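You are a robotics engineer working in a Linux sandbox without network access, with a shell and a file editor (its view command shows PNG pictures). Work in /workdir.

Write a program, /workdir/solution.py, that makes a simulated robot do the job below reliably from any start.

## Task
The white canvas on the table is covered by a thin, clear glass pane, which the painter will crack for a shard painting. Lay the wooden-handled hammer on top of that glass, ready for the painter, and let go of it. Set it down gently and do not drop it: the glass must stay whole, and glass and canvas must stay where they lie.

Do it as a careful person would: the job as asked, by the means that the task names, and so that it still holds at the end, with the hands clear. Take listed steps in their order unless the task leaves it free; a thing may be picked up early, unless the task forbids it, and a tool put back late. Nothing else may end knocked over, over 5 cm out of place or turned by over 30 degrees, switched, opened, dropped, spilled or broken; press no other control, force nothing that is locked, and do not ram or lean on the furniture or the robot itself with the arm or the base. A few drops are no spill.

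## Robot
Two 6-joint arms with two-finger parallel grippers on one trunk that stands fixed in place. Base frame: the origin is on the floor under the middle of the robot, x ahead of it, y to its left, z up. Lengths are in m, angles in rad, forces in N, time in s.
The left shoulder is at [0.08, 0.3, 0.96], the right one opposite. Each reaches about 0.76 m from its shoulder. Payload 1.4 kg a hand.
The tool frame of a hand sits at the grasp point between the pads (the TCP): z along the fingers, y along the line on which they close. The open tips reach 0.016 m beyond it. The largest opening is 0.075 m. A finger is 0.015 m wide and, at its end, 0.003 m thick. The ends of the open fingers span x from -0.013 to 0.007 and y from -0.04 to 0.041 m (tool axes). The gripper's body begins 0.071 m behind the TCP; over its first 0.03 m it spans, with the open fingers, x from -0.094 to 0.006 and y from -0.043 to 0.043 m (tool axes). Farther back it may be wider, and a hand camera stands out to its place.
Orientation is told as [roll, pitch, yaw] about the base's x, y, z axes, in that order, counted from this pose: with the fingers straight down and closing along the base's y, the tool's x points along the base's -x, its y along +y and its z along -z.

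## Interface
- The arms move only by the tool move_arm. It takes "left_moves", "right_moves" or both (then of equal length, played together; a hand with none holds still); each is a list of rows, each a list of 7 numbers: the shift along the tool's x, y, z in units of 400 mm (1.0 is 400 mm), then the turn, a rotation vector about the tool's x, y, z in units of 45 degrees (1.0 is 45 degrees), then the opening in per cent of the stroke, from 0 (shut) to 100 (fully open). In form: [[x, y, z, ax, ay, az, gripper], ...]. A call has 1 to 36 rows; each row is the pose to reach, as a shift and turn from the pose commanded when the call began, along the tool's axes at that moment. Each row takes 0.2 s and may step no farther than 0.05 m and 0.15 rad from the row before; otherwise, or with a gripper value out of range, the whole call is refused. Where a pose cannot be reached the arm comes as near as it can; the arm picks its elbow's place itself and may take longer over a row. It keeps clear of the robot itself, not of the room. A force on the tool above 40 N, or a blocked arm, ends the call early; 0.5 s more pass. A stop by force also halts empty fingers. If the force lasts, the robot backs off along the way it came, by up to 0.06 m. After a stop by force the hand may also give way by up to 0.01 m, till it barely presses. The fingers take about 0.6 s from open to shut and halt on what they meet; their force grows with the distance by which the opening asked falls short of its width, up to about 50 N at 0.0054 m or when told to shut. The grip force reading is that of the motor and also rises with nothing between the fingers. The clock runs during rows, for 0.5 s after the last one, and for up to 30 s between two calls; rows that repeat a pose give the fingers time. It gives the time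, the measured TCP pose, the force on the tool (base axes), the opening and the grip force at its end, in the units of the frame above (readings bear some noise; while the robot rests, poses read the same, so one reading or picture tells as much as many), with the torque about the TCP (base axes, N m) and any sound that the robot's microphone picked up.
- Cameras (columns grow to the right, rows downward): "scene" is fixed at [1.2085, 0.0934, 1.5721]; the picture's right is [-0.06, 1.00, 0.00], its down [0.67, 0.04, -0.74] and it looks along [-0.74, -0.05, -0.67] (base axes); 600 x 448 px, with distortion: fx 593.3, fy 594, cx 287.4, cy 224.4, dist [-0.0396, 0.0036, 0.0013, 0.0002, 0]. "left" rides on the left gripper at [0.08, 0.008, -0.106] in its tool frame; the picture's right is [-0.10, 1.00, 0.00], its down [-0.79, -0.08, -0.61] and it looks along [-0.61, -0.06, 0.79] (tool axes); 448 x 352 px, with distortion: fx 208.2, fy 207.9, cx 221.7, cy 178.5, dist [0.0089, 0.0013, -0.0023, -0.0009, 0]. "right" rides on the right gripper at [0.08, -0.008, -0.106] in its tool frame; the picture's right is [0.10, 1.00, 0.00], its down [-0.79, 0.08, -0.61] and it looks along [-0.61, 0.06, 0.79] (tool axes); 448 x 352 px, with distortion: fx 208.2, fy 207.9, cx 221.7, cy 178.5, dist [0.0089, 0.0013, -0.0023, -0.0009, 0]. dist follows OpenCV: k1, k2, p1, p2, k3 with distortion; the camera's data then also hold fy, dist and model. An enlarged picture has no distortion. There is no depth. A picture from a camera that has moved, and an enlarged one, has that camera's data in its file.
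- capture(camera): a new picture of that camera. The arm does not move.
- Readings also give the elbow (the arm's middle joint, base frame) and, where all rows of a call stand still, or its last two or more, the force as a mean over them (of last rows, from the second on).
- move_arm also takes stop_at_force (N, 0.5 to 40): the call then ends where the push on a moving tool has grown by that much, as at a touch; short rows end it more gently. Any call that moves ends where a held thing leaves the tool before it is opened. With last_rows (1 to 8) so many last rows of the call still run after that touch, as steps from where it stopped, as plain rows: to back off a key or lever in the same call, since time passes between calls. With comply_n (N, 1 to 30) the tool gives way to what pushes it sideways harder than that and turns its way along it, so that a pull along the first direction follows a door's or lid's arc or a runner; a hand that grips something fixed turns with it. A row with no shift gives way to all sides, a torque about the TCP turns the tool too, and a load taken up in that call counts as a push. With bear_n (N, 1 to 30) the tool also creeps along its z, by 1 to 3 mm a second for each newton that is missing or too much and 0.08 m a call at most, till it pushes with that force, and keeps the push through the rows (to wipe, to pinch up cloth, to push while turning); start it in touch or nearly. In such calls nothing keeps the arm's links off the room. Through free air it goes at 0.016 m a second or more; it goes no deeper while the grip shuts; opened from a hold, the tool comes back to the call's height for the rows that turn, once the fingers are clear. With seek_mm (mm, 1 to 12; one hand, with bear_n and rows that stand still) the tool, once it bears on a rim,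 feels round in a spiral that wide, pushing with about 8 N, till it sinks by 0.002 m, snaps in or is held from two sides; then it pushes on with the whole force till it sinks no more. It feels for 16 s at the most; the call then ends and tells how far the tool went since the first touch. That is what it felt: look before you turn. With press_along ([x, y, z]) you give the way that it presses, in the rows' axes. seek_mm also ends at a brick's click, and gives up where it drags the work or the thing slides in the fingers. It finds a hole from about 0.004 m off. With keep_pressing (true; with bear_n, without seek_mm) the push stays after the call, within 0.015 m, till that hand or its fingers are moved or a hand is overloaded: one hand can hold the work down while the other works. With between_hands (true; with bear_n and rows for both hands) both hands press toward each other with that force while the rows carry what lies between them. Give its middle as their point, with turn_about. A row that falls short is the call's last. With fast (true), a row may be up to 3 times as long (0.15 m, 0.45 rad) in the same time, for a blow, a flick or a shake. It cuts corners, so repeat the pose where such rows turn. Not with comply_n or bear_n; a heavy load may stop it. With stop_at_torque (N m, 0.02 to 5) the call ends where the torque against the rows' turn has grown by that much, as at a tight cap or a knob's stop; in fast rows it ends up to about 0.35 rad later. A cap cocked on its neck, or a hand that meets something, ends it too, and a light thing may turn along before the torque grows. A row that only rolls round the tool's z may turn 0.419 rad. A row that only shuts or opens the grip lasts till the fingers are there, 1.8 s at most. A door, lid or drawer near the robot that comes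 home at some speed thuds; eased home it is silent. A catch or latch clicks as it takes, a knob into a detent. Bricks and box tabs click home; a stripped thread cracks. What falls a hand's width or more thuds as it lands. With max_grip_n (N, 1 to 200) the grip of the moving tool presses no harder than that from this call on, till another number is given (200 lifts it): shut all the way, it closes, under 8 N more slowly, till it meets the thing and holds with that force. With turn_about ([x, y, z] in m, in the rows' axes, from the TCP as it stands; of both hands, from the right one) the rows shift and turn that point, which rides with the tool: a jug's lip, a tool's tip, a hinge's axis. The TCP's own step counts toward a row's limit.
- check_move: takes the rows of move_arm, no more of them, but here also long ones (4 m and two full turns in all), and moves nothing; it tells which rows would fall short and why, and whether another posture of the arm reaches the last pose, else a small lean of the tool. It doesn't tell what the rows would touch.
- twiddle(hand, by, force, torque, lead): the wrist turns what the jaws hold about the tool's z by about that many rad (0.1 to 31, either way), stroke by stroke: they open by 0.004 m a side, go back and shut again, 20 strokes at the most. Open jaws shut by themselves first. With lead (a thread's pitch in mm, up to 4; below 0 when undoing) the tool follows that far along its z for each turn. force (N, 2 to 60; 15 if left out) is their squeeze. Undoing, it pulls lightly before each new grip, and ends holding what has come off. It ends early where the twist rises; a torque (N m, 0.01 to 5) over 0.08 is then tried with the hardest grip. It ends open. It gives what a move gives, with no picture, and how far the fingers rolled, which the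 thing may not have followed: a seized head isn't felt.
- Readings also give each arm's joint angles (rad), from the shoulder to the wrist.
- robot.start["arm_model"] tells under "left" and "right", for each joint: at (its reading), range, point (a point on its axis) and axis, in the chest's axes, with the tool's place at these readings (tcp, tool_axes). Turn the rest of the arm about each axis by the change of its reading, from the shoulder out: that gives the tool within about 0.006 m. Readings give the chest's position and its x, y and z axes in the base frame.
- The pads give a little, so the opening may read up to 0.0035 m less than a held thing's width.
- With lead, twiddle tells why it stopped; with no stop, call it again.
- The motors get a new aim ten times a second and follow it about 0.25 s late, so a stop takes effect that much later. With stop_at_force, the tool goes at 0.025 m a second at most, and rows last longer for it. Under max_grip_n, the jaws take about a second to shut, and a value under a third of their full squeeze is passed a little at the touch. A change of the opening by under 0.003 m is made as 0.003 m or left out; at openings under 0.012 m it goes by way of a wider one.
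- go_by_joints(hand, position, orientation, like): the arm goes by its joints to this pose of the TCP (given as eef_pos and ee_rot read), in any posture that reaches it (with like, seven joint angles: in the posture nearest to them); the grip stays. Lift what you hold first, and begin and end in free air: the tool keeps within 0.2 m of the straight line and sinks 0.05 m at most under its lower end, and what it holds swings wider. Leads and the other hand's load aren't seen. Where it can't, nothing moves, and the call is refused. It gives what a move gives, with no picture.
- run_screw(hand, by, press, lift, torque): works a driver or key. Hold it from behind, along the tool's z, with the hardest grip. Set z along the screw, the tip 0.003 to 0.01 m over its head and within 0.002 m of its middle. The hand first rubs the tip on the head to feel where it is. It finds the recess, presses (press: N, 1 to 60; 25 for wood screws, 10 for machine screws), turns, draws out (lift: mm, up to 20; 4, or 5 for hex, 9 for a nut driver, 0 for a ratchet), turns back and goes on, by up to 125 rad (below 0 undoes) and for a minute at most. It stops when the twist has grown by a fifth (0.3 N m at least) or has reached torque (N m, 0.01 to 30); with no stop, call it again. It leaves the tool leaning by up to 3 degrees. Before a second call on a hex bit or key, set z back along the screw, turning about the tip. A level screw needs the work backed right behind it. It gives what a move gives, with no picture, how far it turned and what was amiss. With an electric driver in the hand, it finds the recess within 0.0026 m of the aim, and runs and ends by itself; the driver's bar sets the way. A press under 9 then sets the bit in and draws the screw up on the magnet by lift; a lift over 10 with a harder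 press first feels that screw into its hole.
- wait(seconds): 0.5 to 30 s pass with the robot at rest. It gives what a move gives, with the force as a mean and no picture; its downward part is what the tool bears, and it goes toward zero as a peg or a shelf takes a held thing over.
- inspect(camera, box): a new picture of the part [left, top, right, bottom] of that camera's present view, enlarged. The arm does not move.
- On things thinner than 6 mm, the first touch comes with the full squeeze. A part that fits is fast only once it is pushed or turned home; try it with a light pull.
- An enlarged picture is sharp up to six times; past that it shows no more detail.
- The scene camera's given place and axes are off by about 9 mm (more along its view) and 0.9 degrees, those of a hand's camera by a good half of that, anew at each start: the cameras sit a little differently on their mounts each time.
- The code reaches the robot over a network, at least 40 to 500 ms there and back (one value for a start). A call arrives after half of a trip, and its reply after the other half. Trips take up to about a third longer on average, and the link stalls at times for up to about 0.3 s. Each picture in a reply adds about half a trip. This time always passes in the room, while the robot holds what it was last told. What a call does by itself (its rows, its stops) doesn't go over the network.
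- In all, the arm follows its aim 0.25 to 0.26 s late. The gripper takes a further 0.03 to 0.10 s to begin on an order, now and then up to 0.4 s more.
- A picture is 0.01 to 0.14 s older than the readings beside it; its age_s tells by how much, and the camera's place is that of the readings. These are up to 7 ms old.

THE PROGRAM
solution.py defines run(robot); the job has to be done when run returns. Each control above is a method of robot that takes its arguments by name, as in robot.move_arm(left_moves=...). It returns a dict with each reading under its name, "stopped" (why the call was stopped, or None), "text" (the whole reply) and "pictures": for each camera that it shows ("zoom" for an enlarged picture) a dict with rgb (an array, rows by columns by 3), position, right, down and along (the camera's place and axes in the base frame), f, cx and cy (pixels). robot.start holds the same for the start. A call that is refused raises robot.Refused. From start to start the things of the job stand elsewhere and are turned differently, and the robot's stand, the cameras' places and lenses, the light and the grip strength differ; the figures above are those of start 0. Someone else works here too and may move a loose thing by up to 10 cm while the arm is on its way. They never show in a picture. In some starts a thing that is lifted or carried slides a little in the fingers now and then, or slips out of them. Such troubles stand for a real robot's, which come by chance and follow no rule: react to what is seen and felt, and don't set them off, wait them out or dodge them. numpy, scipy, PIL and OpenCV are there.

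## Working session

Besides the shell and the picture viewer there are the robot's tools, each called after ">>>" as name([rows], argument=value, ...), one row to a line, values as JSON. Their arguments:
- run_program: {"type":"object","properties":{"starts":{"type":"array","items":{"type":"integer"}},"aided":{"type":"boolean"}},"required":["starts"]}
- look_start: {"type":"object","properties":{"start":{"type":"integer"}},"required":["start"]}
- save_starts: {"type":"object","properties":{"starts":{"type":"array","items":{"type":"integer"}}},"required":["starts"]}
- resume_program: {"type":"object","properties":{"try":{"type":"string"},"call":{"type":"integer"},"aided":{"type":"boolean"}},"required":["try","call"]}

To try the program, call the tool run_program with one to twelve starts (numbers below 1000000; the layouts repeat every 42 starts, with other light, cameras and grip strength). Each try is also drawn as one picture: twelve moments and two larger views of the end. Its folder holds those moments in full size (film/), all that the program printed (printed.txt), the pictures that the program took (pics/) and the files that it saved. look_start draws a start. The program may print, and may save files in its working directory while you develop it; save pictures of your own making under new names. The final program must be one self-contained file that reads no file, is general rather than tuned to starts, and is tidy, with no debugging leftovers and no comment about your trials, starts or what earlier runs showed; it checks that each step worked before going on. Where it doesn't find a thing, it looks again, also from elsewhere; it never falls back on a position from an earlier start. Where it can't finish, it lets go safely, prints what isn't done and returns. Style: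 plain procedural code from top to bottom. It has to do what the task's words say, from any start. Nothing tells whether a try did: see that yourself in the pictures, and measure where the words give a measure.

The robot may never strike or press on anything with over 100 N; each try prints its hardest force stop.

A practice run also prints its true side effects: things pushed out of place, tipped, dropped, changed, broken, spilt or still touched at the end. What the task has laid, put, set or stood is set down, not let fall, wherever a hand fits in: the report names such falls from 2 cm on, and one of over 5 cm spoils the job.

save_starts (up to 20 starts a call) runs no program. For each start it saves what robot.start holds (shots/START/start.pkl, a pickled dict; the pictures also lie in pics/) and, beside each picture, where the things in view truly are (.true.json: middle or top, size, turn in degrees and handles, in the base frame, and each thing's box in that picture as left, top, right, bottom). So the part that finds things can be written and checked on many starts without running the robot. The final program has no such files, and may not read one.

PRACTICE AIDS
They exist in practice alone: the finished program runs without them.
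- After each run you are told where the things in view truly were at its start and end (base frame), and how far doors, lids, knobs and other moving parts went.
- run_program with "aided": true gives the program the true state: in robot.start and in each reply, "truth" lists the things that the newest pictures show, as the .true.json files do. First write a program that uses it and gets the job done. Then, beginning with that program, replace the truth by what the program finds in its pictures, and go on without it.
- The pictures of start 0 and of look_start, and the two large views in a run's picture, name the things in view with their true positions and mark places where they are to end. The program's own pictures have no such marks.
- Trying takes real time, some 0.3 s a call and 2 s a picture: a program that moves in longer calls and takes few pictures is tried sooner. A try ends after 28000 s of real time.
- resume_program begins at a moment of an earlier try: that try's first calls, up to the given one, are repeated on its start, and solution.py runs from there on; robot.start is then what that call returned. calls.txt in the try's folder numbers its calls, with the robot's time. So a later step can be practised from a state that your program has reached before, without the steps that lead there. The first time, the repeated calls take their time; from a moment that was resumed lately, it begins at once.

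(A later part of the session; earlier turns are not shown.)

View /workdir/pics/show.png

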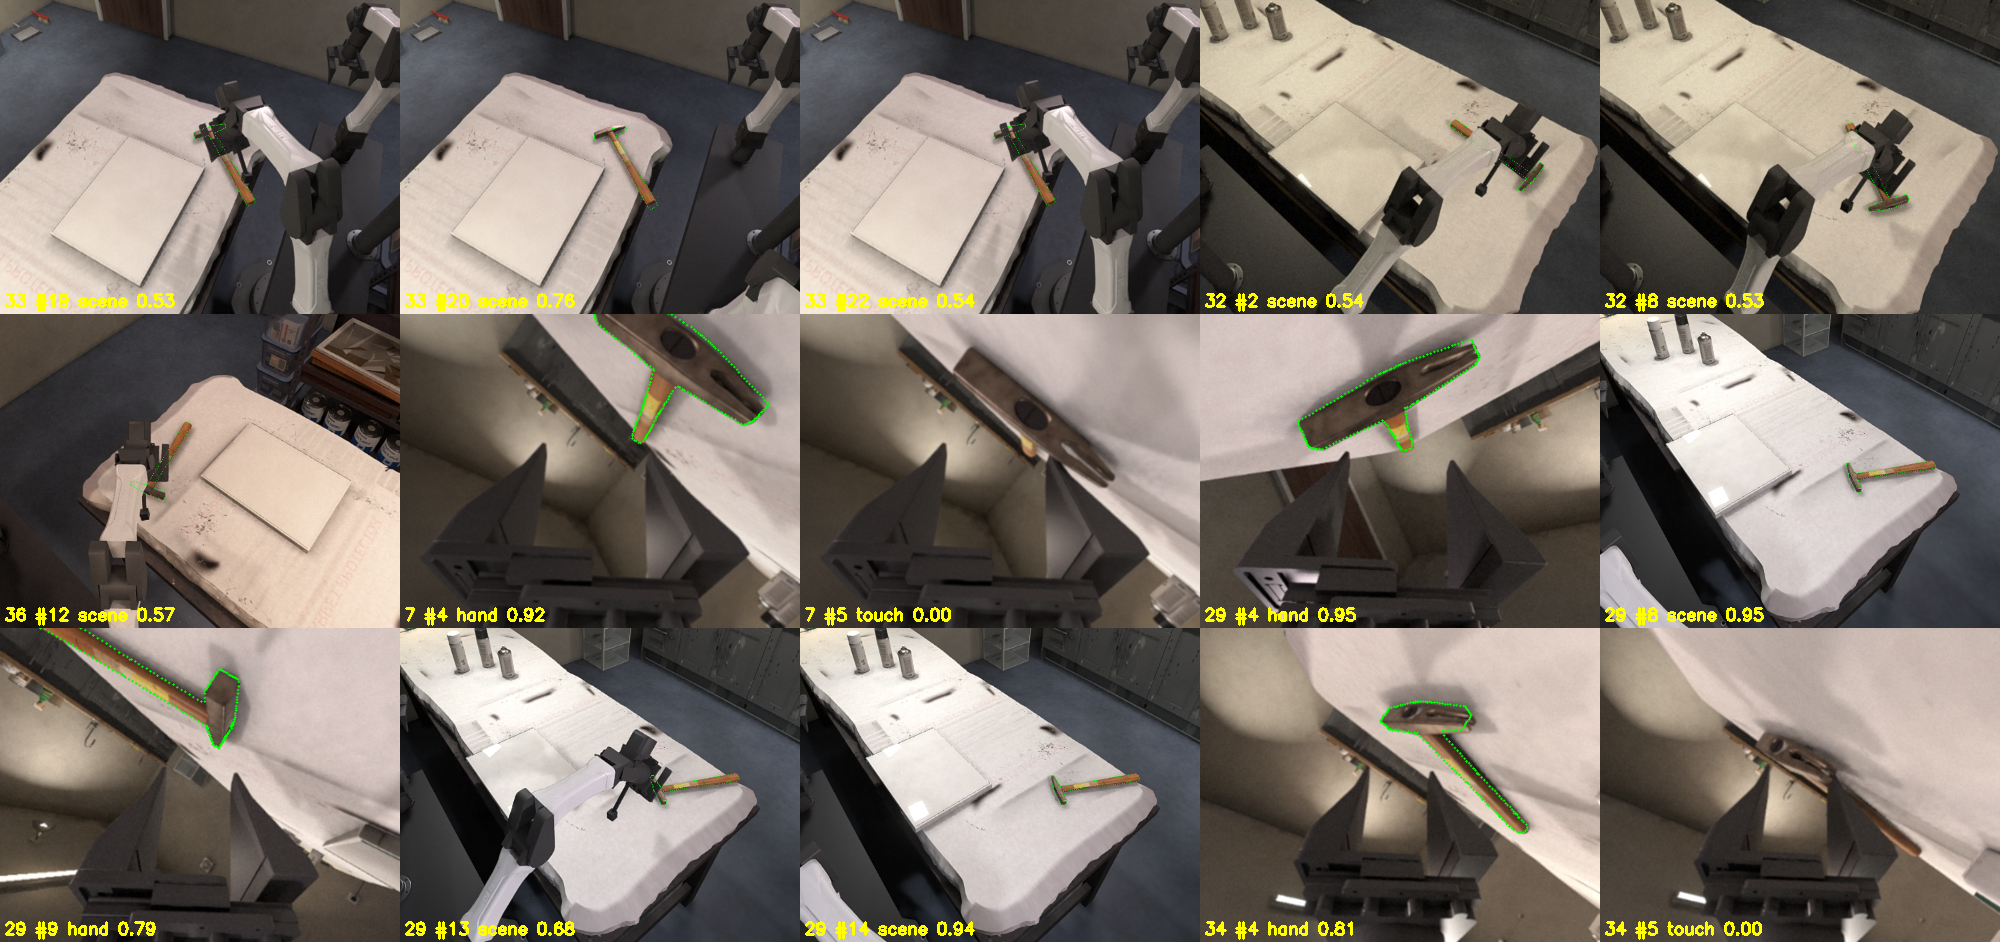

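```bash
cd /workdir && wc -l dev/src/*.py && cat dev/src/a_head.py dev/src/d_arm.py
```

```text
   54 dev/src/a_head.py
  117 dev/src/b_vision.py
  111 dev/src/c_fit.py
  206 dev/src/d_arm.py
  214 dev/src/e_plan.py
  282 dev/src/f_job.py
   28 dev/src/g_dev.py
 1012 total
"""Lay the hammer on the glass pane that covers the canvas.

The program looks, plans one move of the hammer, makes it and looks again, until it
sees the hammer lying on the glass.  A hammer out of reach is first drawn nearer, and
one that no single grip can take to the glass is set down on the table in between.

A place is (x, y, heading) in the base frame; the hammer's heading runs from its butt
to its head.  A pose is (position, rotation matrix).
"""
import cv2
import numpy as np
from scipy.ndimage import map_coordinates
from scipy.spatial.transform import Rotation

UP = np.array([0., 0., 1.])

# The table and the things on it (m).
TABLE = .86
GLASS_TOP = TABLE + .022
GLASS_HALF = np.array([.1975, .1475])
CANVAS_HALF = GLASS_HALF + .005

# The hammer in its own axes: x from the butt to the head, z up, origin in the middle.
HALF_THICK = .0105
BUTT, HEAD, BALANCE, HEAD_HALF = -.161, .151, .085, .062
YELLOW = (.055, .090)
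HANDLE_CUTS = [(-.161, .0146, .0105), (-.11, .0146, .0103), (.03, .0108, .0086),
               (.141, .0106, .0080)]  # x, half width, half height
HEAD_CUTS = [(.062, .141, .157, .0095), (0., .141, .161, .0105), (-.018, .143, .160, .0100),
             (-.062, .146, .155, .0062)]  # y, inner x, outer x, half height


def turn(axes, angles):
    return Rotation.from_euler(axes, angles).as_matrix()


def wrap(angle):
    return (angle + np.pi) % (2 * np.pi) - np.pi


def to_base(places, points):
    """Points given in the axes of one or many places, in the base frame."""
    places, points = np.asarray(places, float)[..., None, :], np.asarray(points, float)
    c, s = np.cos(places[..., 2]), np.sin(places[..., 2])
    return np.stack([places[..., 0] + c * points[..., 0] - s * points[..., 1],
                     places[..., 1] + s * points[..., 0] + c * points[..., 1]], -1)


def outside(rectangle, half, points):
    """How far points lie outside a rectangle; below zero inside it."""
    local = (points[..., :2] - rectangle[:2]) @ turn('z', rectangle[2])[:2, :2]
    return (np.abs(local) - half).max(-1)


# ---------------------------------------------------------------- moving an arm

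# A posture is (swing about the base, wrist's radius, TCP's height, tilt, lean, roll).
BASE = {'left': np.array([.06, .3, .96]), 'right': np.array([.06, -.3, .96])}
SHOULDER, UPPER_ARM, FOREARM, WRIST_LINK = .02, .264, .2522, .074
ELBOW_ZERO, WRIST_LIMIT, LEAN_LIMIT, ROLL_LIMIT = .2375, 1.53, 1.5, 2.05
WRIST = np.array([-.0435, 0., -.1666])  # in the tool's axes
DOWN = np.diag([-1., 1., -1.])
STROKE = .075
HAND_RADII = np.array([0, 0, 0, 0, 0, 0, .02])
TRAVEL_HEIGHT = GLASS_TOP + .07
MOST_LAG = np.array([.06, .025, .06, .2, .12, .12])


def posture_of(side, pose):
    """The posture that puts the hand at a pose; works on arrays of poses too."""
    position, rotation = pose
    wrist = position + rotation @ WRIST - BASE[side]
    swing = np.arctan2(wrist[..., 1], wrist[..., 0])
    c, s = np.cos(swing)[..., None], np.sin(swing)[..., None]
    ahead = c * rotation[..., 0, :] + s * rotation[..., 1, :]
    across = c * rotation[..., 1, :] - s * rotation[..., 0, :]
    tilt = np.arctan2(ahead[..., 2], -rotation[..., 2, 2])
    back = -np.cos(tilt)[..., None] * ahead - np.sin(tilt)[..., None] * rotation[..., 2, :]
    return np.stack([swing, np.hypot(wrist[..., 0], wrist[..., 1]), position[..., 2], tilt,
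                     np.arcsin(across[..., 2]), np.arctan2(-back[..., 1], back[..., 0])], -1)


def pose_of(side, posture):
    swing, radius, height, tilt, lean, roll = posture
    rotation = turn('ZY', [swing, -tilt]) @ DOWN @ turn('XZ', [-lean, roll])
    position = BASE[side] + radius * np.array([np.cos(swing), np.sin(swing), 0]) - rotation @ WRIST
    return np.r_[position[:2], height], rotation


def arm_limits(posture):
    """How much farther out the wrist could go (m), and how much farther down it could bend."""
    _, radius, height, tilt, lean, roll = np.moveaxis(posture, -1, 0)
    rise = (-WRIST[2] * np.cos(tilt) * np.cos(lean)
            - WRIST[0] * (np.sin(tilt) * np.cos(roll) - np.cos(tilt) * np.sin(lean) * np.sin(roll)))
    out = radius - SHOULDER - WRIST_LINK * np.sin(tilt)
    up = height + rise + WRIST_LINK * np.cos(tilt) - BASE['left'][2]
    bend = np.arccos(np.clip((out ** 2 + up ** 2 - UPPER_ARM ** 2 - FOREARM ** 2)
                             / (2 * UPPER_ARM * FOREARM), -1, 1))
    slope = np.arctan2(up, out) + np.arctan2(FOREARM * np.sin(bend),
                                             UPPER_ARM + FOREARM * np.cos(bend))
    wrist_bend = np.pi / 2 - tilt + slope - bend - ELBOW_ZERO
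    return np.sqrt((UPPER_ARM + FOREARM - .0015) ** 2 - up ** 2) - out, WRIST_LIMIT - wrist_bend


def within_reach(posture):
    """The nearest posture that the joints allow."""
    posture = np.array(posture, float)
    posture[4:] = np.clip(posture[4:], (-LEAN_LIMIT, -ROLL_LIMIT), (LEAN_LIMIT, ROLL_LIMIT))
    for _ in range(4):
        posture[1] += min(arm_limits(posture)[0], 0)
        posture[3] -= min(arm_limits(posture)[1], 0)
    return posture


def undersides(side, pose, opening):
    """The low points of a hand: four fingertip corners, two knuckles and the camera."""
    half = opening / 2
    points = np.array([(x, y * (half + .002), .016) for x in (-.013, .007) for y in (-1, 1)]
                      + [(.006, y * (half + .028), -.067) for y in (-1, 1)]
                      + [(.08, .008 * np.sign(BASE[side][1]), -.106)])
    return pose[0][..., None, :] + points @ pose[1].swapaxes(-1, -2) - np.outer(HAND_RADII, UP)


def new_arm(robot, side):
    """What is kept of an arm: its command, where it is meant to be, and the gap between."""
    arm = {'robot': robot, 'side': side, 'reply': robot.start, 'opening': STROKE}
    start_afresh(arm)
    return arm


def hand_pose(arm):
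    reply, side = arm['reply'], arm['side']
    return np.array(reply[side + '_eef_pos']), turn('xyz', reply[side + '_ee_rot']) @ DOWN


def start_afresh(arm):
    arm['command'] = arm['goal'] = posture_of(arm['side'], hand_pose(arm))
    arm['lag'], arm['push'] = np.zeros(6), 0.


def follow(arm, postures, speed=1., rest=0):
    """Move smoothly through the postures. Returns whether the move ran to its end."""
    side = arm['side']
    corners = np.array([arm['command']] + [posture + arm['lag'] for posture in postures])
    path = np.vstack([np.linspace(a, b, 6) for a, b in zip(corners, corners[1:])])
    path = np.array([within_reach(posture) for posture in path])
    poses = [pose_of(side, posture) for posture in path]
    steps = [max(np.linalg.norm(b[0] - a[0]) / .03,
                 Rotation.from_matrix(a[1].T @ b[1]).magnitude() / .09) + 1e-9
             for a, b in zip(poses, poses[1:])]
    along = np.r_[0, np.cumsum(steps)]
    share = np.linspace(0, 1, 1 + int(np.ceil(along[-1] / speed)))[1:]
    share = np.r_[share * share * (3 - 2 * share), np.ones(rest)]
    path = np.array([np.interp(share * along[-1], along, values) for values in path.T]).T
    for first in range(0, len(path), 20):
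        origin, axes = pose_of(side, arm['command'])
        rows = []
        for posture in path[first:first + 20]:
            position, rotation = pose_of(side, posture)
            twist = Rotation.from_matrix(axes.T @ rotation).as_rotvec()
            rows.append([*(axes.T @ (position - origin) / .4), *(twist / (np.pi / 4)),
                         100 * arm['opening'] / STROKE])
        arm['reply'] = arm['robot'].move_arm(**{side + '_moves': rows})
        arm['command'] = posture
        trace(arm, postures[-1])  #DEV
        if arm['reply']['stopped'] or 'out of reach' in arm['reply']['text']:
            start_afresh(arm)
            return False
    arm['goal'] = np.array(postures[-1])
    return True


def learn_lag(arm, gain=1.):
    """Add what the soft joints fell short by to the lead that the command keeps."""
    error = within_reach(arm['goal']) - posture_of(arm['side'], hand_pose(arm))
    arm['lag'] = np.clip(arm['lag'] + gain * error, -MOST_LAG, MOST_LAG)
    return max(np.abs(error * (.6, 1, 1, .15, .15, .1)))


def settle(arm, tolerance=.003):
    """Correct the command until the hand reads what it should."""
    for _ in range(4):
        if learn_lag(arm, .9) < tolerance:
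            break
        if not follow(arm, [arm['goal']], .4):
            return False
    return True


def set_opening(arm, opening):
    """Open or shut the fingers, and tell the width at which they came to rest."""
    arm['opening'] = opening
    follow(arm, [arm['goal']], rest=4)
    return arm['reply'][arm['side'] + '_width']


def travel(arm, target):
    """Take the empty hand to a posture: up first, across well above everything, then down."""
    way = np.linspace(arm['goal'], target, 8)
    for posture in way:
        lowest = undersides(arm['side'], pose_of(arm['side'], posture), STROKE)[:, 2].min()
        posture[2] += max(TRAVEL_HEIGHT - lowest, 0)
    arm['lag'] = arm['lag'] * (0, 0, 1, .5, 0, 0)
    if way[0, 2] - arm['goal'][2] > .01:
        follow(arm, way[:1], .6)
        settle(arm, .012)
    arrived = follow(arm, way[1:]) and settle(arm, .012)
    if arrived and way[-1, 2] - target[2] > .002:
        arrived = follow(arm, [target], .5)
    return arrived and settle(arm, .005)


def park(arm, swing=1.25):
    """Fold the arm away to its own side, out of the scene camera's way.

    The last step names the pose outright, so that errors in the kept command don't add up.
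    """
    target = np.array([swing * np.sign(BASE[arm['side']][1]), .25, 1., .25, 0, 0])
    if np.abs(target - arm['goal']).max() < .02:
        return
    if not any(travel(arm, target) for _ in range(4)):
        return
    position, rotation = pose_of(arm['side'], target)
    try:
        arm['reply'] = arm['robot'].go_by_joints(
            hand=arm['side'], position=list(position),
            orientation=list(Rotation.from_matrix(rotation @ DOWN).as_euler('xyz')))
        arm.update(command=target, goal=target, lag=np.zeros(6))
    except arm['robot'].Refused:
        pass


def feel_down(arm, expected, patience):
    """Sink in small steps until the hand stays put though its command goes on down.

    Returns the height at which it met something, or None.  Well above the expected height
    it is more patient, since friction in the joints can hold the hand for a few steps.
    """
    step, heights = .004, []
    while len(heights) < 40 and follow(arm, [arm['goal'] - (0, 0, step, 0, 0, 0)]):
        heights.append(hand_pose(arm)[0][2])
        steps = patience + int(np.clip((heights[-1] - expected - .004) / step, 0, 3))
        if len(heights) > steps and np.ptp(heights[-1 - steps:]) < .2 * step * steps:
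            arm['push'] = step * steps
            gap = np.array([0, 0, heights[-1] - arm['goal'][2], 0, 0, 0])
            arm['goal'], arm['lag'] = arm['goal'] + gap, arm['lag'] - gap
            return heights[-1]
        if heights[-1] < expected - .035:
            break
        if len(heights) > 1 and heights[-2] - heights[-1] > .5 * step:
            learn_lag(arm, np.array([.5, .5, 0, .3, .3, .3]))
    return None


def ease(arm, share=1.):
    """Take back a share of the push with which the hand met something."""
    arm['lag'] = arm['lag'] + (0, 0, share * arm['push'], 0, 0, 0)
    arm['push'] *= 1 - share
```

```bash
cd /workdir && cat dev/src/e_plan.py
```

```text
# ---------------------------------------------------------------- planning

HEAD_CORNERS = np.array([(.157, HEAD_HALF), (.141, HEAD_HALF), (.155, -HEAD_HALF),
                         (.146, -HEAD_HALF), (.161, 0)])
HAMMER_OUTLINE = np.vstack([HEAD_CORNERS, [(BUTT, .015), (BUTT, -.015)],
                            [(x, 0) for x in (-.11, -.06, -.01, .04, .09)]])
CARRY_RISE = .05


def make_grip(side, kind, point, bearing, tilt, roll=0., opening=STROKE, cost=0.):
    """A hand's pose in the hammer's axes, with its fingertips just above the table.

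    bearing is the way the fingers point, seen from above; the angles are in degrees.
    A hook has its lower fingertip at the point, any other grip its TCP.
    """
    rotation = turn('ZY', np.radians([bearing, -tilt])) @ DOWN @ turn('z', np.radians(roll))
    shape = undersides(side, (np.zeros(3), rotation), opening)
    tip = shape[shape[:4, 2].argmin()]
    position = np.r_[point, .002 - HALF_THICK - tip[2]]
    if kind == 'hook':
        position += (-tip[0], -tip[1], .009)
    camera = shape[-1] + position
    over_hammer = abs(camera[1]) < .04 and abs(camera[0]) < .185
    room = camera[2] - (HALF_THICK if over_hammer else -HALF_THICK)
    cost += np.inf if room < .004 else .8 * np.exp(-(room - .004) / .008)
    return {'side': side, 'kind': kind, 'pose': (position, rotation), 'opening': opening,
            'cost': cost}


def carrying_grips(side):
    """Level grips on the handle near the point of balance."""
    grips = [make_grip(side, 'carry', (x, 0), bearing, tilt, cost=cost)
             for x, cost in ((.07, .15), (BALANCE, 0), (.1, .05), (.115, .2))
             for bearing in (0, 180) for tilt in (0, 12, 24, 32, 38, 43, 47, 50)]
    return [grip for grip in grips if grip['cost'] < np.inf]


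def dragging_grips(side):
    """Grips that only draw the hammer along: on the handle, on the head, or hooked behind it.

    Rolling the hand lifts its camera, so that it can tilt farther and reach farther.
    """
    pinches = [make_grip(side, 'drag', (x, 0), bearing, tilt, cost=2 * (.05 - x))
               for x in (-.14, -.1, -.06, -.02, .02, .05)
               for bearing in (0, 180) for tilt in (0, 15, 28, 38, 45, 50)]
    slants = [(tilt, 0) for tilt in (25, 38, 45, 50, 54)]
    slants += [(tilt, sign * roll) for sign in (-1, 1) for tilt, roll in
               ((45, 25), (50, 15), (55, 25), (60, 25), (60, 35), (64, 32), (68, 38))]
    hooks = []
    for tilt, roll in slants:
        for askew in range(-60, 61, 10):
            if 40 < tilt < 56:
                pinches += [make_grip(side, 'drag', (x, 0), 180 + askew, tilt, roll, .056,
                                      .2 + abs(roll) / 60) for x in (.1, .112)]
            for end in (-1, 1):
                pinches += [make_grip(side, 'drag', (HEAD, end * y), askew - 90 * end, tilt, roll, .05,
                                      cost + abs(roll) / 60) for y, cost in ((.042, .2), (.052, .4))]
                if end * roll >= 0 and tilt > 49:
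                    hooks += [make_grip(side, 'hook', (HEAD - depth, end * .028), 180 + askew, tilt,
                                        roll, STROKE if roll else .056,
                                        cost + (askew / 55) ** 2 + (tilt - 45) / 40)
                              for depth, cost in ((.035, .6), (.028, .9), (.022, 1.5), (.016, 2.5))]
    for grip in pinches:
        closing = np.abs(grip['pose'][1][:2, 1])
        on_head = grip['pose'][0][0] == HEAD
        grip['cost'] += (np.arctan2(*(closing[::-1] if on_head else closing)) / .35) ** 2
    return [grip for grip in pinches + hooks if grip['cost'] < 5]


def lying(places, surface):
    """The hammer's pose, or poses, when it lies flat at these places."""
    places = np.asarray(places, float)
    position = np.concatenate([places[..., :2], 0 * places[..., :1] + surface + HALF_THICK], -1)
    return position, Rotation.from_rotvec(places[..., 2:] * UP).as_matrix()


def place_of(pose):
    return np.r_[pose[0][:2], np.arctan2(pose[1][1, 0], pose[1][0, 0])]


def compose(outer, inner):
    return outer[0] + outer[1] @ inner[0], outer[1] @ inner[1]


def tipped(pose, angle):
    """A pose in the axes of a lying hammer, after the hammer has tipped up on its head."""
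    rotation, pivot = turn('y', angle), np.array([HEAD, 0, -HALF_THICK])
    return compose((pivot - rotation @ pivot, rotation), pose)


def strain(grip, hammer, glass, tip=0.):
    """How near this grip on a hammer at these poses comes to the arm's limits or the canvas."""
    hand = compose(hammer, tipped(grip['pose'], tip))
    posture = posture_of(grip['side'], hand)
    reach = arm_limits(posture)[0]
    bend = arm_limits(posture + (0, 0, CARRY_RISE * (grip['kind'] == 'carry'), 0, 0, 0))[1]
    shape = undersides(grip['side'], hand, grip['opening'])
    above = shape[..., 2] - GLASS_TOP + np.where(HAND_RADII > 0, 0, .02)
    above = np.where(hammer[0][..., 2:] > GLASS_TOP, above, shape[..., 2] - GLASS_TOP)
    gap = np.maximum(outside(glass, CANVAS_HALF, shape) - HAND_RADII, 2 * above).min(-1)
    margins = [(reach, .008, .8), (bend - .08, .1, .4), (gap - .012, .012, 1.),
               (1.85 - np.abs(posture[..., 5]), .2, .3), (1.1 - np.abs(posture[..., 4]), .2, .3),
               (posture[..., 1] - .27, .04, .4), (1.3 - np.abs(posture[..., 0]), .15, .3)]
    return sum(np.where(margin < 0, np.inf, weight * np.exp(-np.abs(margin) / scale))
               for margin, scale, weight in margins)


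def table_room(places, glass, table):
    """The room that a hammer at these places has from the canvas and from the table's edge."""
    points = to_base(places, HAMMER_OUTLINE)
    edges = np.roll(table, -1, 0) - table
    inward = np.c_[-edges[:, 1], edges[:, 0]] / np.linalg.norm(edges, axis=1)[:, None]
    from_edge = (points @ inward.T - (table * inward).sum(1)).min(-1)
    from_edge = from_edge - np.interp(HAMMER_OUTLINE[:, 0], (BUTT, 0), (-.07, .025))
    return np.minimum(outside(glass, CANVAS_HALF, points), from_edge).min(-1)


def glass_margins(places, glass):
    """How far the hammer's head, and how far all of it, lies inside the glass's edge."""
    return [-outside(glass, GLASS_HALF, to_base(places, points)).max(-1)
            for points in (HEAD_CORNERS, HAMMER_OUTLINE)]


def end_cost(places, glass):
    """How poor these places are for the hammer to end at."""
    head, whole = glass_margins(places, glass)
    off_centre = np.linalg.norm(places[..., :2] - glass[:2], axis=-1)
    return ((np.maximum(.035 - head, 0) / .015) ** 2 + np.maximum(.035 - whole, 0) / .03
            + .5 * (off_centre / .08) ** 2)


def grid(*axes):
    return np.stack(np.meshgrid(*axes, indexing='ij'), -1).reshape(-1, len(axes))


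def carrying_moves(glass, table):
    """For each carrying grip: where best to take the hammer, and what the rest of the job costs."""
    headings = np.radians(np.arange(0, 360, 10))
    on_glass = grid(np.arange(-.09, .091, .01), np.arange(-.09, .091, .01), headings)
    on_glass[:, :2] += glass[:2]
    on_glass = on_glass[end_cost(on_glass, glass) < 10]
    on_table = grid(np.arange(.3, .9, .025), np.arange(-.6, .7, .025), headings[::2])
    on_table = on_table[table_room(on_table, glass, table) > .035]
    ends, glass_poses = end_cost(on_glass, glass), lying(on_glass, GLASS_TOP)
    moves = []
    for grip in carrying_grips('left') + carrying_grips('right'):
        tips = (0., .08, .15) if grip['pose'][1][0, 2] < -.65 else (0.,)
        costs = np.array([strain(grip, glass_poses, glass, tip) + ends + 6 * tip for tip in tips])
        tip, best = np.unravel_index(costs.argmin(), costs.shape)
        moves.append({'grip': grip, 'to': on_glass[best], 'surface': GLASS_TOP, 'tip': tips[tip],
                      'cost': 1 + grip['cost'] + costs.min()})
    if len(on_table):
        table_poses = lying(on_table, TABLE)
        strains = np.array([strain(move['grip'], table_poses, glass) for move in moves])
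        cramped = .5 * np.exp(-(table_room(on_table, glass, table) - .035) / .02)
        for _ in range(2):
            onward = (strains + [[move['cost']] for move in moves]).min(0) + cramped
            for move, there in zip(moves, strains):
                total = 1 + move['grip']['cost'] + there + onward
                if total.min() < move['cost']:
                    move.update(to=on_table[total.argmin()], surface=TABLE, tip=0., cost=total.min())
    return [move for move in moves if move['cost'] < np.inf]


def dragging_move(grip, place, glass, table, carries):
    """Where best to draw the hammer with this grip, and what the rest of the job costs."""
    if grip['kind'] == 'hook':
        pulls = grid([.04, .06, .08, .11, .14], [place[2]], [0])
    else:
        pulls = grid([.05, .09, .13, .17], np.arange(16) * np.pi / 8, [-.6, -.3, 0, .3, .6])
    least_room = min(table_room(place, glass, table) - .005, .025)
    held = to_base(place, grip['pose'][0][:2])[0]
    for share in (.3, .65, 1.):
        shifts = share * pulls[:, :1] * np.c_[np.cos(pulls[:, 1]), np.sin(pulls[:, 1])]
        places = np.c_[held + shifts, place[2] + share * pulls[:, 2]]
        places[:, :2] = to_base(places, -grip['pose'][0][:2])[:, 0]
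        effort = strain(grip, lying(places, TABLE), glass)
        free = (effort < np.inf) & (table_room(places, glass, table) > least_room)
        pulls, places, effort = pulls[free], places[free], effort[free]
        if not len(places):
            return {'cost': np.inf}
    poses = lying(places, TABLE)
    onward = np.min([strain(move['grip'], poses, glass) + move['cost'] for move in carries], 0)
    gained = np.subtract(*[np.linalg.norm(to_base(at, [BALANCE, 0])[..., 0, :] - BASE[grip['side']][:2],
                                          axis=-1) for at in (place, places)])
    onward = np.minimum(onward, np.where(gained > .02, 14 - 20 * gained, np.inf))
    total = 1 + grip['cost'] + effort + onward + 2 * pulls[:, 0] + .6 * np.abs(pulls[:, 2])
    return {'grip': grip, 'to': places[total.argmin()], 'surface': TABLE, 'tip': 0.,
            'cost': total.min()}


def plan(hammer, glass, table, failed):
    """The best next move of the hammer, or None; grips like those that failed cost more."""
    def start_cost(grip):
        alike = sum((other['side'], other['kind']) == (grip['side'], grip['kind'])
                    and np.abs(other['pose'][1] - grip['pose'][1]).max() < .15 for other in failed)
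        return strain(grip, hammer, glass) + .4 * alike

    carries = carrying_moves(glass, table)
    if not carries:
        return None
    best = min((dict(move, cost=move['cost'] + start_cost(move['grip'])) for move in carries),
               key=lambda move: move['cost'])
    grips = dragging_grips('left') + dragging_grips('right') if hammer[0][2] < GLASS_TOP else []
    starts = sorted(((start_cost(grip), grip) for grip in grips),
                    key=lambda start: start[0] + start[1]['cost'])
    for cost, grip in starts[:15] + starts[15:150:5]:
        if cost + grip['cost'] + 2 < best['cost']:
            move = dragging_move(grip, place_of(hammer), glass, table, carries)
            if move['cost'] + cost < best['cost']:
                best = dict(move, cost=move['cost'] + cost)
    return best if best['cost'] < np.inf else None
```

```bash
cd /workdir && cat dev/src/f_job.py dev/src/g_dev.py
```

```text
# ---------------------------------------------------------------- finding things

def corrected(picture, change):
    """The picture with its camera shifted and turned a little."""
    rotation = Rotation.from_rotvec(change[3:]).as_matrix()
    return dict(picture, position=picture['position'] + change[:3],
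                **{axis: rotation @ picture[axis] for axis in ('right', 'down', 'along')})


def calibrated(picture, sightings):
    """The scene picture with its camera moved to agree with what the hands have seen.

    A sighting is a point in the base frame and the scene camera's pixel for it.
    """
    change, spread = np.zeros(6), np.array([.007, .007, .007, .014, .014, .014])
    if sightings:
        points, pixels = map(np.array, zip(*sightings))
        for _ in range(2):
            now = project(corrected(picture, change * spread), points)
            slopes = np.array([project(corrected(picture, (change + nudge) * spread), points) - now
                               for nudge in np.eye(6) * .01]).reshape(6, -1) / .01
            change = np.linalg.solve(slopes @ slopes.T + 3. ** 2 * len(points) * np.eye(6),
                                     slopes @ ((pixels - now).ravel() + slopes.T @ change))
    return corrected(picture, change * spread)


def hammer_in_scene(picture, glass, near=None):
    """The pose of the lying hammer in a scene picture, or None; near narrows the search."""
    if near is None:
        place = spot_hammer(picture)
        raised = place.copy()
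        raised[:2] += ((picture['position'][:2] - place[:2]) * (GLASS_TOP - TABLE)
                       / (picture['position'][2] - TABLE))
        on_glass = outside(glass, CANVAS_HALF, to_base(raised, [BALANCE, 0]))[0] < 0
        near = lying(raised, GLASS_TOP) if on_glass else lying(place, TABLE)
    pose, shown = fit_hammer(picture, near, np.array([.006, .006, 1e-4, 1e-3, 1e-3, .04]),
                             (2.5, 1.5, 1.), near[0])
    note('scene', picture, pose, shown)  #DEV
    return pose if shown > .45 else None


def read_scene(picture, sightings):
    """The glass, the table and the hammer in a scene picture, or None if one is missing."""
    picture = calibrated(picture, sightings)
    glass = find_glass(picture)
    hammer = None if glass is None else hammer_in_scene(picture, glass)
    say('glass', glass, DEBUG)  #DEV
    if hammer is None:
        return None
    return {'picture': picture, 'glass': glass, 'table': find_table(picture, glass),
            'hammer': hammer}


def take_picture(robot, camera='scene'):
    return snap(robot, camera)  #DEV
    return robot.capture(camera=camera)['pictures'][camera]


def hammer_from_hand(arm, guess, doubt):
    """The hammer's pose as the hand's camera sees it, or None; doubt is the guess's error."""
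    side = arm['side']
    picture = take_picture(arm['robot'], side)
    hand = hand_pose(arm)
    hidden = gripper_mask(picture, hand, arm['reply'][side + '_width'])
    spread = np.array([doubt, doubt, .6 * doubt, 2 * doubt, 2 * doubt, 2 * doubt])
    blurs = [blur for blur in (12, 8, 5, 3, 2, 1.2) if blur < 600 * doubt]
    pose, shown = fit_hammer(picture, guess, spread, blurs, hand[0], hidden)
    note('hand', picture, pose, shown, guess, hidden, hand, doubt)  #DEV
    return pose if shown > .6 else None


def survey(arm, hammer):
    """Look at the hammer from a hand held well above it; returns its pose as seen, or None."""
    base = BASE[arm['side']]
    head, middle = [hammer[0] + hammer[1] @ [x, 0, 0] - base for x in (HEAD, 0)]
    target = head if np.hypot(*head[:2]) < np.hypot(*middle[:2]) + .05 else (head + 2 * middle) / 3
    target = .75 * target + .25 * middle
    distance = np.hypot(*target[:2])
    for back, rise in ((.07, .105), (.11, .135)):
        tilt = np.interp(distance, (.4, .55, .75), (.35, .52, .8))
        posture = np.array([np.arctan2(target[1], target[0]), 0, hammer[0][2] + rise, tilt, 0, 0])
        posture[1] = max(distance - back + WRIST[2] * np.sin(tilt) - WRIST[0] * np.cos(tilt), .27)
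        posture[1] += min(arm_limits(posture)[0] - .012, 0)
        travel(arm, within_reach(posture))
        seen = hammer_from_hand(arm, (hammer[0] + .008 * UP, hammer[1]), .028)
        if seen is not None:
            return seen
    return None


def flattened(seen, like):
    """The pose seen from a hand, laid flat at the height of another."""
    place = place_of(seen)
    place[:2] = (seen[0] + seen[1] @ [BALANCE, 0, 0])[:2]
    place[:2] = to_base(place, [-BALANCE, 0])[0]
    return lying(place, like[0][2] - HALF_THICK)


def apart(first, second):
    """The most that the head or the butt differs between two poses of the hammer."""
    return max(np.linalg.norm(first[0] - second[0] + (first[1] - second[1]) @ [x, 0, 0])
               for x in (HEAD, BUTT))


# ---------------------------------------------------------------- moving the hammer

def take_hold(arm, grip, seen):
    """Bring the hand to a grip on the hammer. Returns the hammer's pose then, or None."""
    side = arm['side']
    arm['opening'] = grip['opening']
    target = posture_of(side, compose(seen, grip['pose']))
    if not travel(arm, within_reach(target + (0, -.015, .05, 0, 0, 0))):
        return None
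    before, seen = seen, hammer_from_hand(arm, seen, .012)
    if seen is None or np.linalg.norm(compose(seen, grip['pose'])[0]
                                      - compose(before, grip['pose'])[0]) > .025:
        return None
    target = posture_of(side, compose(seen, grip['pose']))
    say('target', target, 'reach', arm_limits(target))  #DEV
    for height in (.035, .016):
        if not follow(arm, [within_reach(target + (0, 0, height, 0, 0, 0))], .4):
            return None
        learn_lag(arm, .8)
    arm['goal'] = target + (0, 0, .016, 0, 0, 0)
    touch = feel_down(arm, target[2], 3)
    say('touch', touch, 'expected', target[2] - .002, 'off', posture_of(side, hand_pose(arm)) - target)  #DEV
    snap(arm['robot'], side, 'touch')  #DEV
    if touch is None or touch > target[2] + .015:
        return None
    if grip['kind'] != 'hook':
        ease(arm, .7 if abs(grip['pose'][1][2, 1]) < .1 else 0.)
        width = set_opening(arm, 0)
        ease(arm)
        say('width', width)  #DEV
        if not .006 < width < .036:
            return None
    return seen


def way_between(grip, start, end):
    """Places for the hammer that keep the gripping hand on an arc about its arm's base."""
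    base, (point, rotation) = BASE[grip['side']][:2], grip['pose']
    bearing = np.arctan2(-rotation[1, 0], -rotation[0, 0])
    polar = []
    for place in (start, end):
        x, y = to_base(place, point[:2])[0] - base
        polar.append([np.arctan2(y, x), np.hypot(x, y), wrap(place[2] + bearing - np.arctan2(y, x))])
    polar = np.array(polar)
    length = np.linalg.norm((polar[1] - polar[0]) * (polar[:, 1].max(), 1, .2))
    swing, radius, aslant = np.linspace(*polar, 2 + int(length / .05)).T
    outward = np.c_[np.cos(swing), np.sin(swing)]
    places = np.c_[base + radius[:, None] * outward, aslant + swing - bearing]
    places[:, :2] = to_base(places, -point[:2])[:, 0]
    too_near = np.maximum(.22 - to_base(places, [BUTT, 0])[:, 0, 0], 0)
    places[1:-1, :2] += (too_near[:, None] * outward)[1:-1]
    return places


def shift_hammer(arm, move, hammer, glass):
    """Take the held hammer to the move's place and set it down. Returns whether all went well."""
    grip, side = move['grip'], arm['side']
    places = way_between(grip, place_of(hammer), move['to'])
    surface = hammer[0][2] - HALF_THICK
    start = posture_of(side, compose(hammer, grip['pose']))
    misread = arm['goal'] - start

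    def posture_at(place, height, tip=0.):
        posture = posture_of(side, compose(lying(place, height), tipped(grip['pose'], tip)))
        sag = .07 * max(posture[1] - start[1], 0)
        return posture + misread + (0, 0, sag, 0, 0, 0)

    if grip['kind'] == 'hook':
        arm['lag'] = arm['lag'] - (0, 0, .002, 0, 0, 0)
        return follow(arm, [posture_at(place, surface) for place in places[1:]], .25)
    if grip['kind'] == 'drag':
        height = surface + .008
    elif outside(glass, CANVAS_HALF, to_base(places, HAMMER_OUTLINE)).min() < .05:
        height = TABLE + CARRY_RISE
    else:
        height = TABLE + .03
    if not (follow(arm, [posture_at(places[0], height)], .35) and settle(arm, .005)):
        return False
    if grip['kind'] == 'carry':  #DEV
        hammer_from_hand(arm, compose(hand_pose(arm), inverse(grip['pose'])), .012)  #DEV
    for place in places[1:]:
        if not follow(arm, [posture_at(place, height)], .5) or not holding(arm):
            return False
        learn_lag(arm, .7)
    if grip['kind'] == 'carry':  #DEV
        hammer_from_hand(arm, compose(hand_pose(arm), inverse(grip['pose'])), .012)  #DEV
    down = posture_at(places[-1], move['surface'], move['tip'])
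    if grip['kind'] == 'carry':
        follow(arm, [down + (0, 0, height - move['surface'], 0, 0, 0)], .4)
        settle(arm, .005)
        follow(arm, [down + (0, 0, min(height - move['surface'] - .015, .015), 0, 0, 0)], .25)
    touch = feel_down(arm, down[2], 4)
    say('set down', touch, 'expected', down[2], 'lag', arm['lag'])  #DEV
    if grip['kind'] == 'carry':  #DEV
        snap(arm['robot'], side, 'down'); snap(arm['robot'], 'scene', 'down')  #DEV
    return touch is not None


def inverse(pose):
    return -pose[1].T @ pose[0], pose[1].T


def holding(arm):
    return arm['opening'] == 0 and arm['reply'][arm['side'] + '_width'] > .005


def let_go(arm, opening):
    """Open the fingers where they are, and lift the hand clear."""
    if arm['opening'] < opening:
        ease(arm, .5)
        set_opening(arm, opening)
    ease(arm)
    follow(arm, [arm['goal'] + (0, 0, .045, 0, 0, 0)], .35)
    settle(arm, .012)


def laid_well(view, tries):
    """Whether the hammer lies on the glass, as far inside its edge as the arms can manage."""
    if view['hammer'][0][2] < GLASS_TOP:
        return False
    head, whole = glass_margins(place_of(view['hammer']), view['glass'])
    say('margins', head, whole)  #DEV
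    return head > .004 and (whole > .004 or tries > 0)


def run(robot):
    arms = {side: new_arm(robot, side) for side in BASE}
    sightings, failed, placings = [], [], 0
    for attempt in range(16):
        for arm in arms.values():
            park(arm)
            arm['opening'] = STROKE
        picture = take_picture(robot)
        view = read_scene(picture, sightings)
        if view is None:
            continue
        if laid_well(view, placings):
            print('The hammer lies on the glass.')
            return
        move = plan(view['hammer'], view['glass'], view['table'], failed)
        head = view['hammer'][0] + view['hammer'][1] @ [HEAD, 0, 0]
        side = move['grip']['side'] if move else min(BASE, key=lambda s: np.linalg.norm(head - BASE[s]))
        seen = survey(arms[side], view['hammer'])
        if seen is None:
            continue
        again = hammer_in_scene(calibrated(take_picture(robot), sightings), view['glass'], view['hammer'])
        if again is None:
            park(arms[side])
            again = hammer_in_scene(calibrated(take_picture(robot), sightings), view['glass'], view['hammer'])
        if again is None or apart(again, view['hammer']) > .012:
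            continue
        hammer = flattened(seen, view['hammer'])
        sightings.append((hammer[0] + hammer[1] @ [BALANCE, 0, 0],
                          project(view['picture'], again[0] + again[1] @ [BALANCE, 0, 0])))
        view = read_scene(picture, sightings) or view
        move = plan(hammer, view['glass'], view['table'], failed)
        say('PLAN', describe(move))  #DEV
        if move is None:
            break
        if move['grip']['side'] != side:
            park(arms[side])
            side = move['grip']['side']
            seen = survey(arms[side], hammer)
            if seen is None:
                continue
        arm = arms[side]
        seen = take_hold(arm, move['grip'], seen)
        if seen is None or not shift_hammer(arm, move, flattened(seen, hammer), view['glass']):
            failed.append(move['grip'])
            say('FAILED')  #DEV
        elif move['surface'] == GLASS_TOP:
            placings += 1
        let_go(arm, move['grip']['opening'])
    for arm in arms.values():
        park(arm)
    print('Not done: the hammer does not lie on the glass.')


import pickle  #DEV
np.set_printoptions(precision=3, suppress=True, linewidth=200)  #DEV
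LOG, TRUTH, FITS, CLOCK = open('log.txt', 'w'), {}, [], [0.]  #DEV
def say(*a):  #DEV
    print(f'{CLOCK[0]:6.1f}', *[round(float(x), 3) if isinstance(x, (float, np.floating)) else np.array(x) if isinstance(x, tuple) else x for x in a], file=LOG, flush=True)  #DEV
def trace(arm, goal):  #DEV
    r, h = arm['reply'], arm['side']; m = posture_of(h, hand_pose(arm)); CLOCK[0] = r['time_s']  #DEV
    odd = [l for l in r['text'].split('\n') if any(w in l.lower() for w in ('short', 'sound', 'heard', 'microphone'))]  #DEV
    say('   .', h[0], m, 'err', np.round((goal - m) * 1000).astype(int), 'lead', np.round((arm['command'] - m) * 1000).astype(int), 'F', np.round(r[h + '_ft_force']).astype(int), r[h + '_width'])  #DEV
    if odd or r['stopped']: say('!!', r['stopped'], odd)  #DEV
def snap(robot, camera, tag=None):  #DEV
    r = robot.capture(camera=camera)  #DEV
    for t in r.get('truth') or []: TRUTH[t['name']] = t  #DEV
    if tag and 'tack hammer' in TRUTH: t = TRUTH['tack hammer']; say('truth', tag, t['centre'], t['yaw'] - 90, t['tilt'], t['foot_top_z'])  #DEV
    if tag: FITS.append(dict(kind=tag, picture=r['pictures'][camera], pose=None, shown=0, truth=dict(TRUTH), t=CLOCK[0])); pickle.dump(FITS, open('fits.pkl', 'wb'))  #DEV
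    return r['pictures'][camera]  #DEV
def note(kind, picture, pose, shown, guess=None, hidden=None, hand=None, doubt=None):  #DEV
    FITS.append(dict(kind=kind, picture=picture, pose=pose, shown=shown, guess=guess, hidden=hidden, hand=hand, doubt=doubt, truth=dict(TRUTH), t=CLOCK[0])); pickle.dump(FITS, open('fits.pkl', 'wb'))  #DEV
    out = [f'fit {kind} #{len(FITS) - 1}', shown, pose[0], round(np.degrees(place_of(pose)[2]))]  #DEV
    if guess is not None: out += ['vs guess', np.round(guess[1].T @ (pose[0] - guess[0] + (pose[1] - guess[1]) @ [BALANCE, 0, 0]) * 1000), np.degrees(Rotation.from_matrix(guess[1].T @ pose[1]).as_rotvec()).round(1)]  #DEV
    if 'tack hammer' in TRUTH:  #DEV
        t = TRUTH['tack hammer']; true = np.array(t['centre']), turn('z', np.radians(t['yaw'] - 90))  #DEV
        out += ['vs truth', np.round(true[1].T @ (pose[0] - true[0] + (pose[1] - true[1]) @ [BALANCE, 0, 0]) * 1000), np.degrees(Rotation.from_matrix(true[1].T @ pose[1]).as_rotvec()).round(1), 'tilt', t['tilt'], t['foot_top_z']]  #DEV
    say(*out)  #DEV
def describe(m):  #DEV
    if m is None: return None  #DEV
    g = m['grip']; p, R = g['pose']; z = R[:, 2]  #DEV
    return f"{g['side'][0]}:{g['kind']}({p[0]:.3f},{p[1]:.3f} b{np.degrees(np.arctan2(z[1],z[0])):.0f} t{np.degrees(np.arccos(-z[2])):.0f} sl{np.degrees(np.arcsin(R[2,1])):.0f})->{'G' if m['surface']>.87 else 'T'}({m['to'][0]:.2f},{m['to'][1]:.2f},{np.degrees(wrap(m['to'][2])):.0f}){' tip%.2f'%m['tip'] if m['tip'] else ''} c{m['cost']:.1f}"  #DEV
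```

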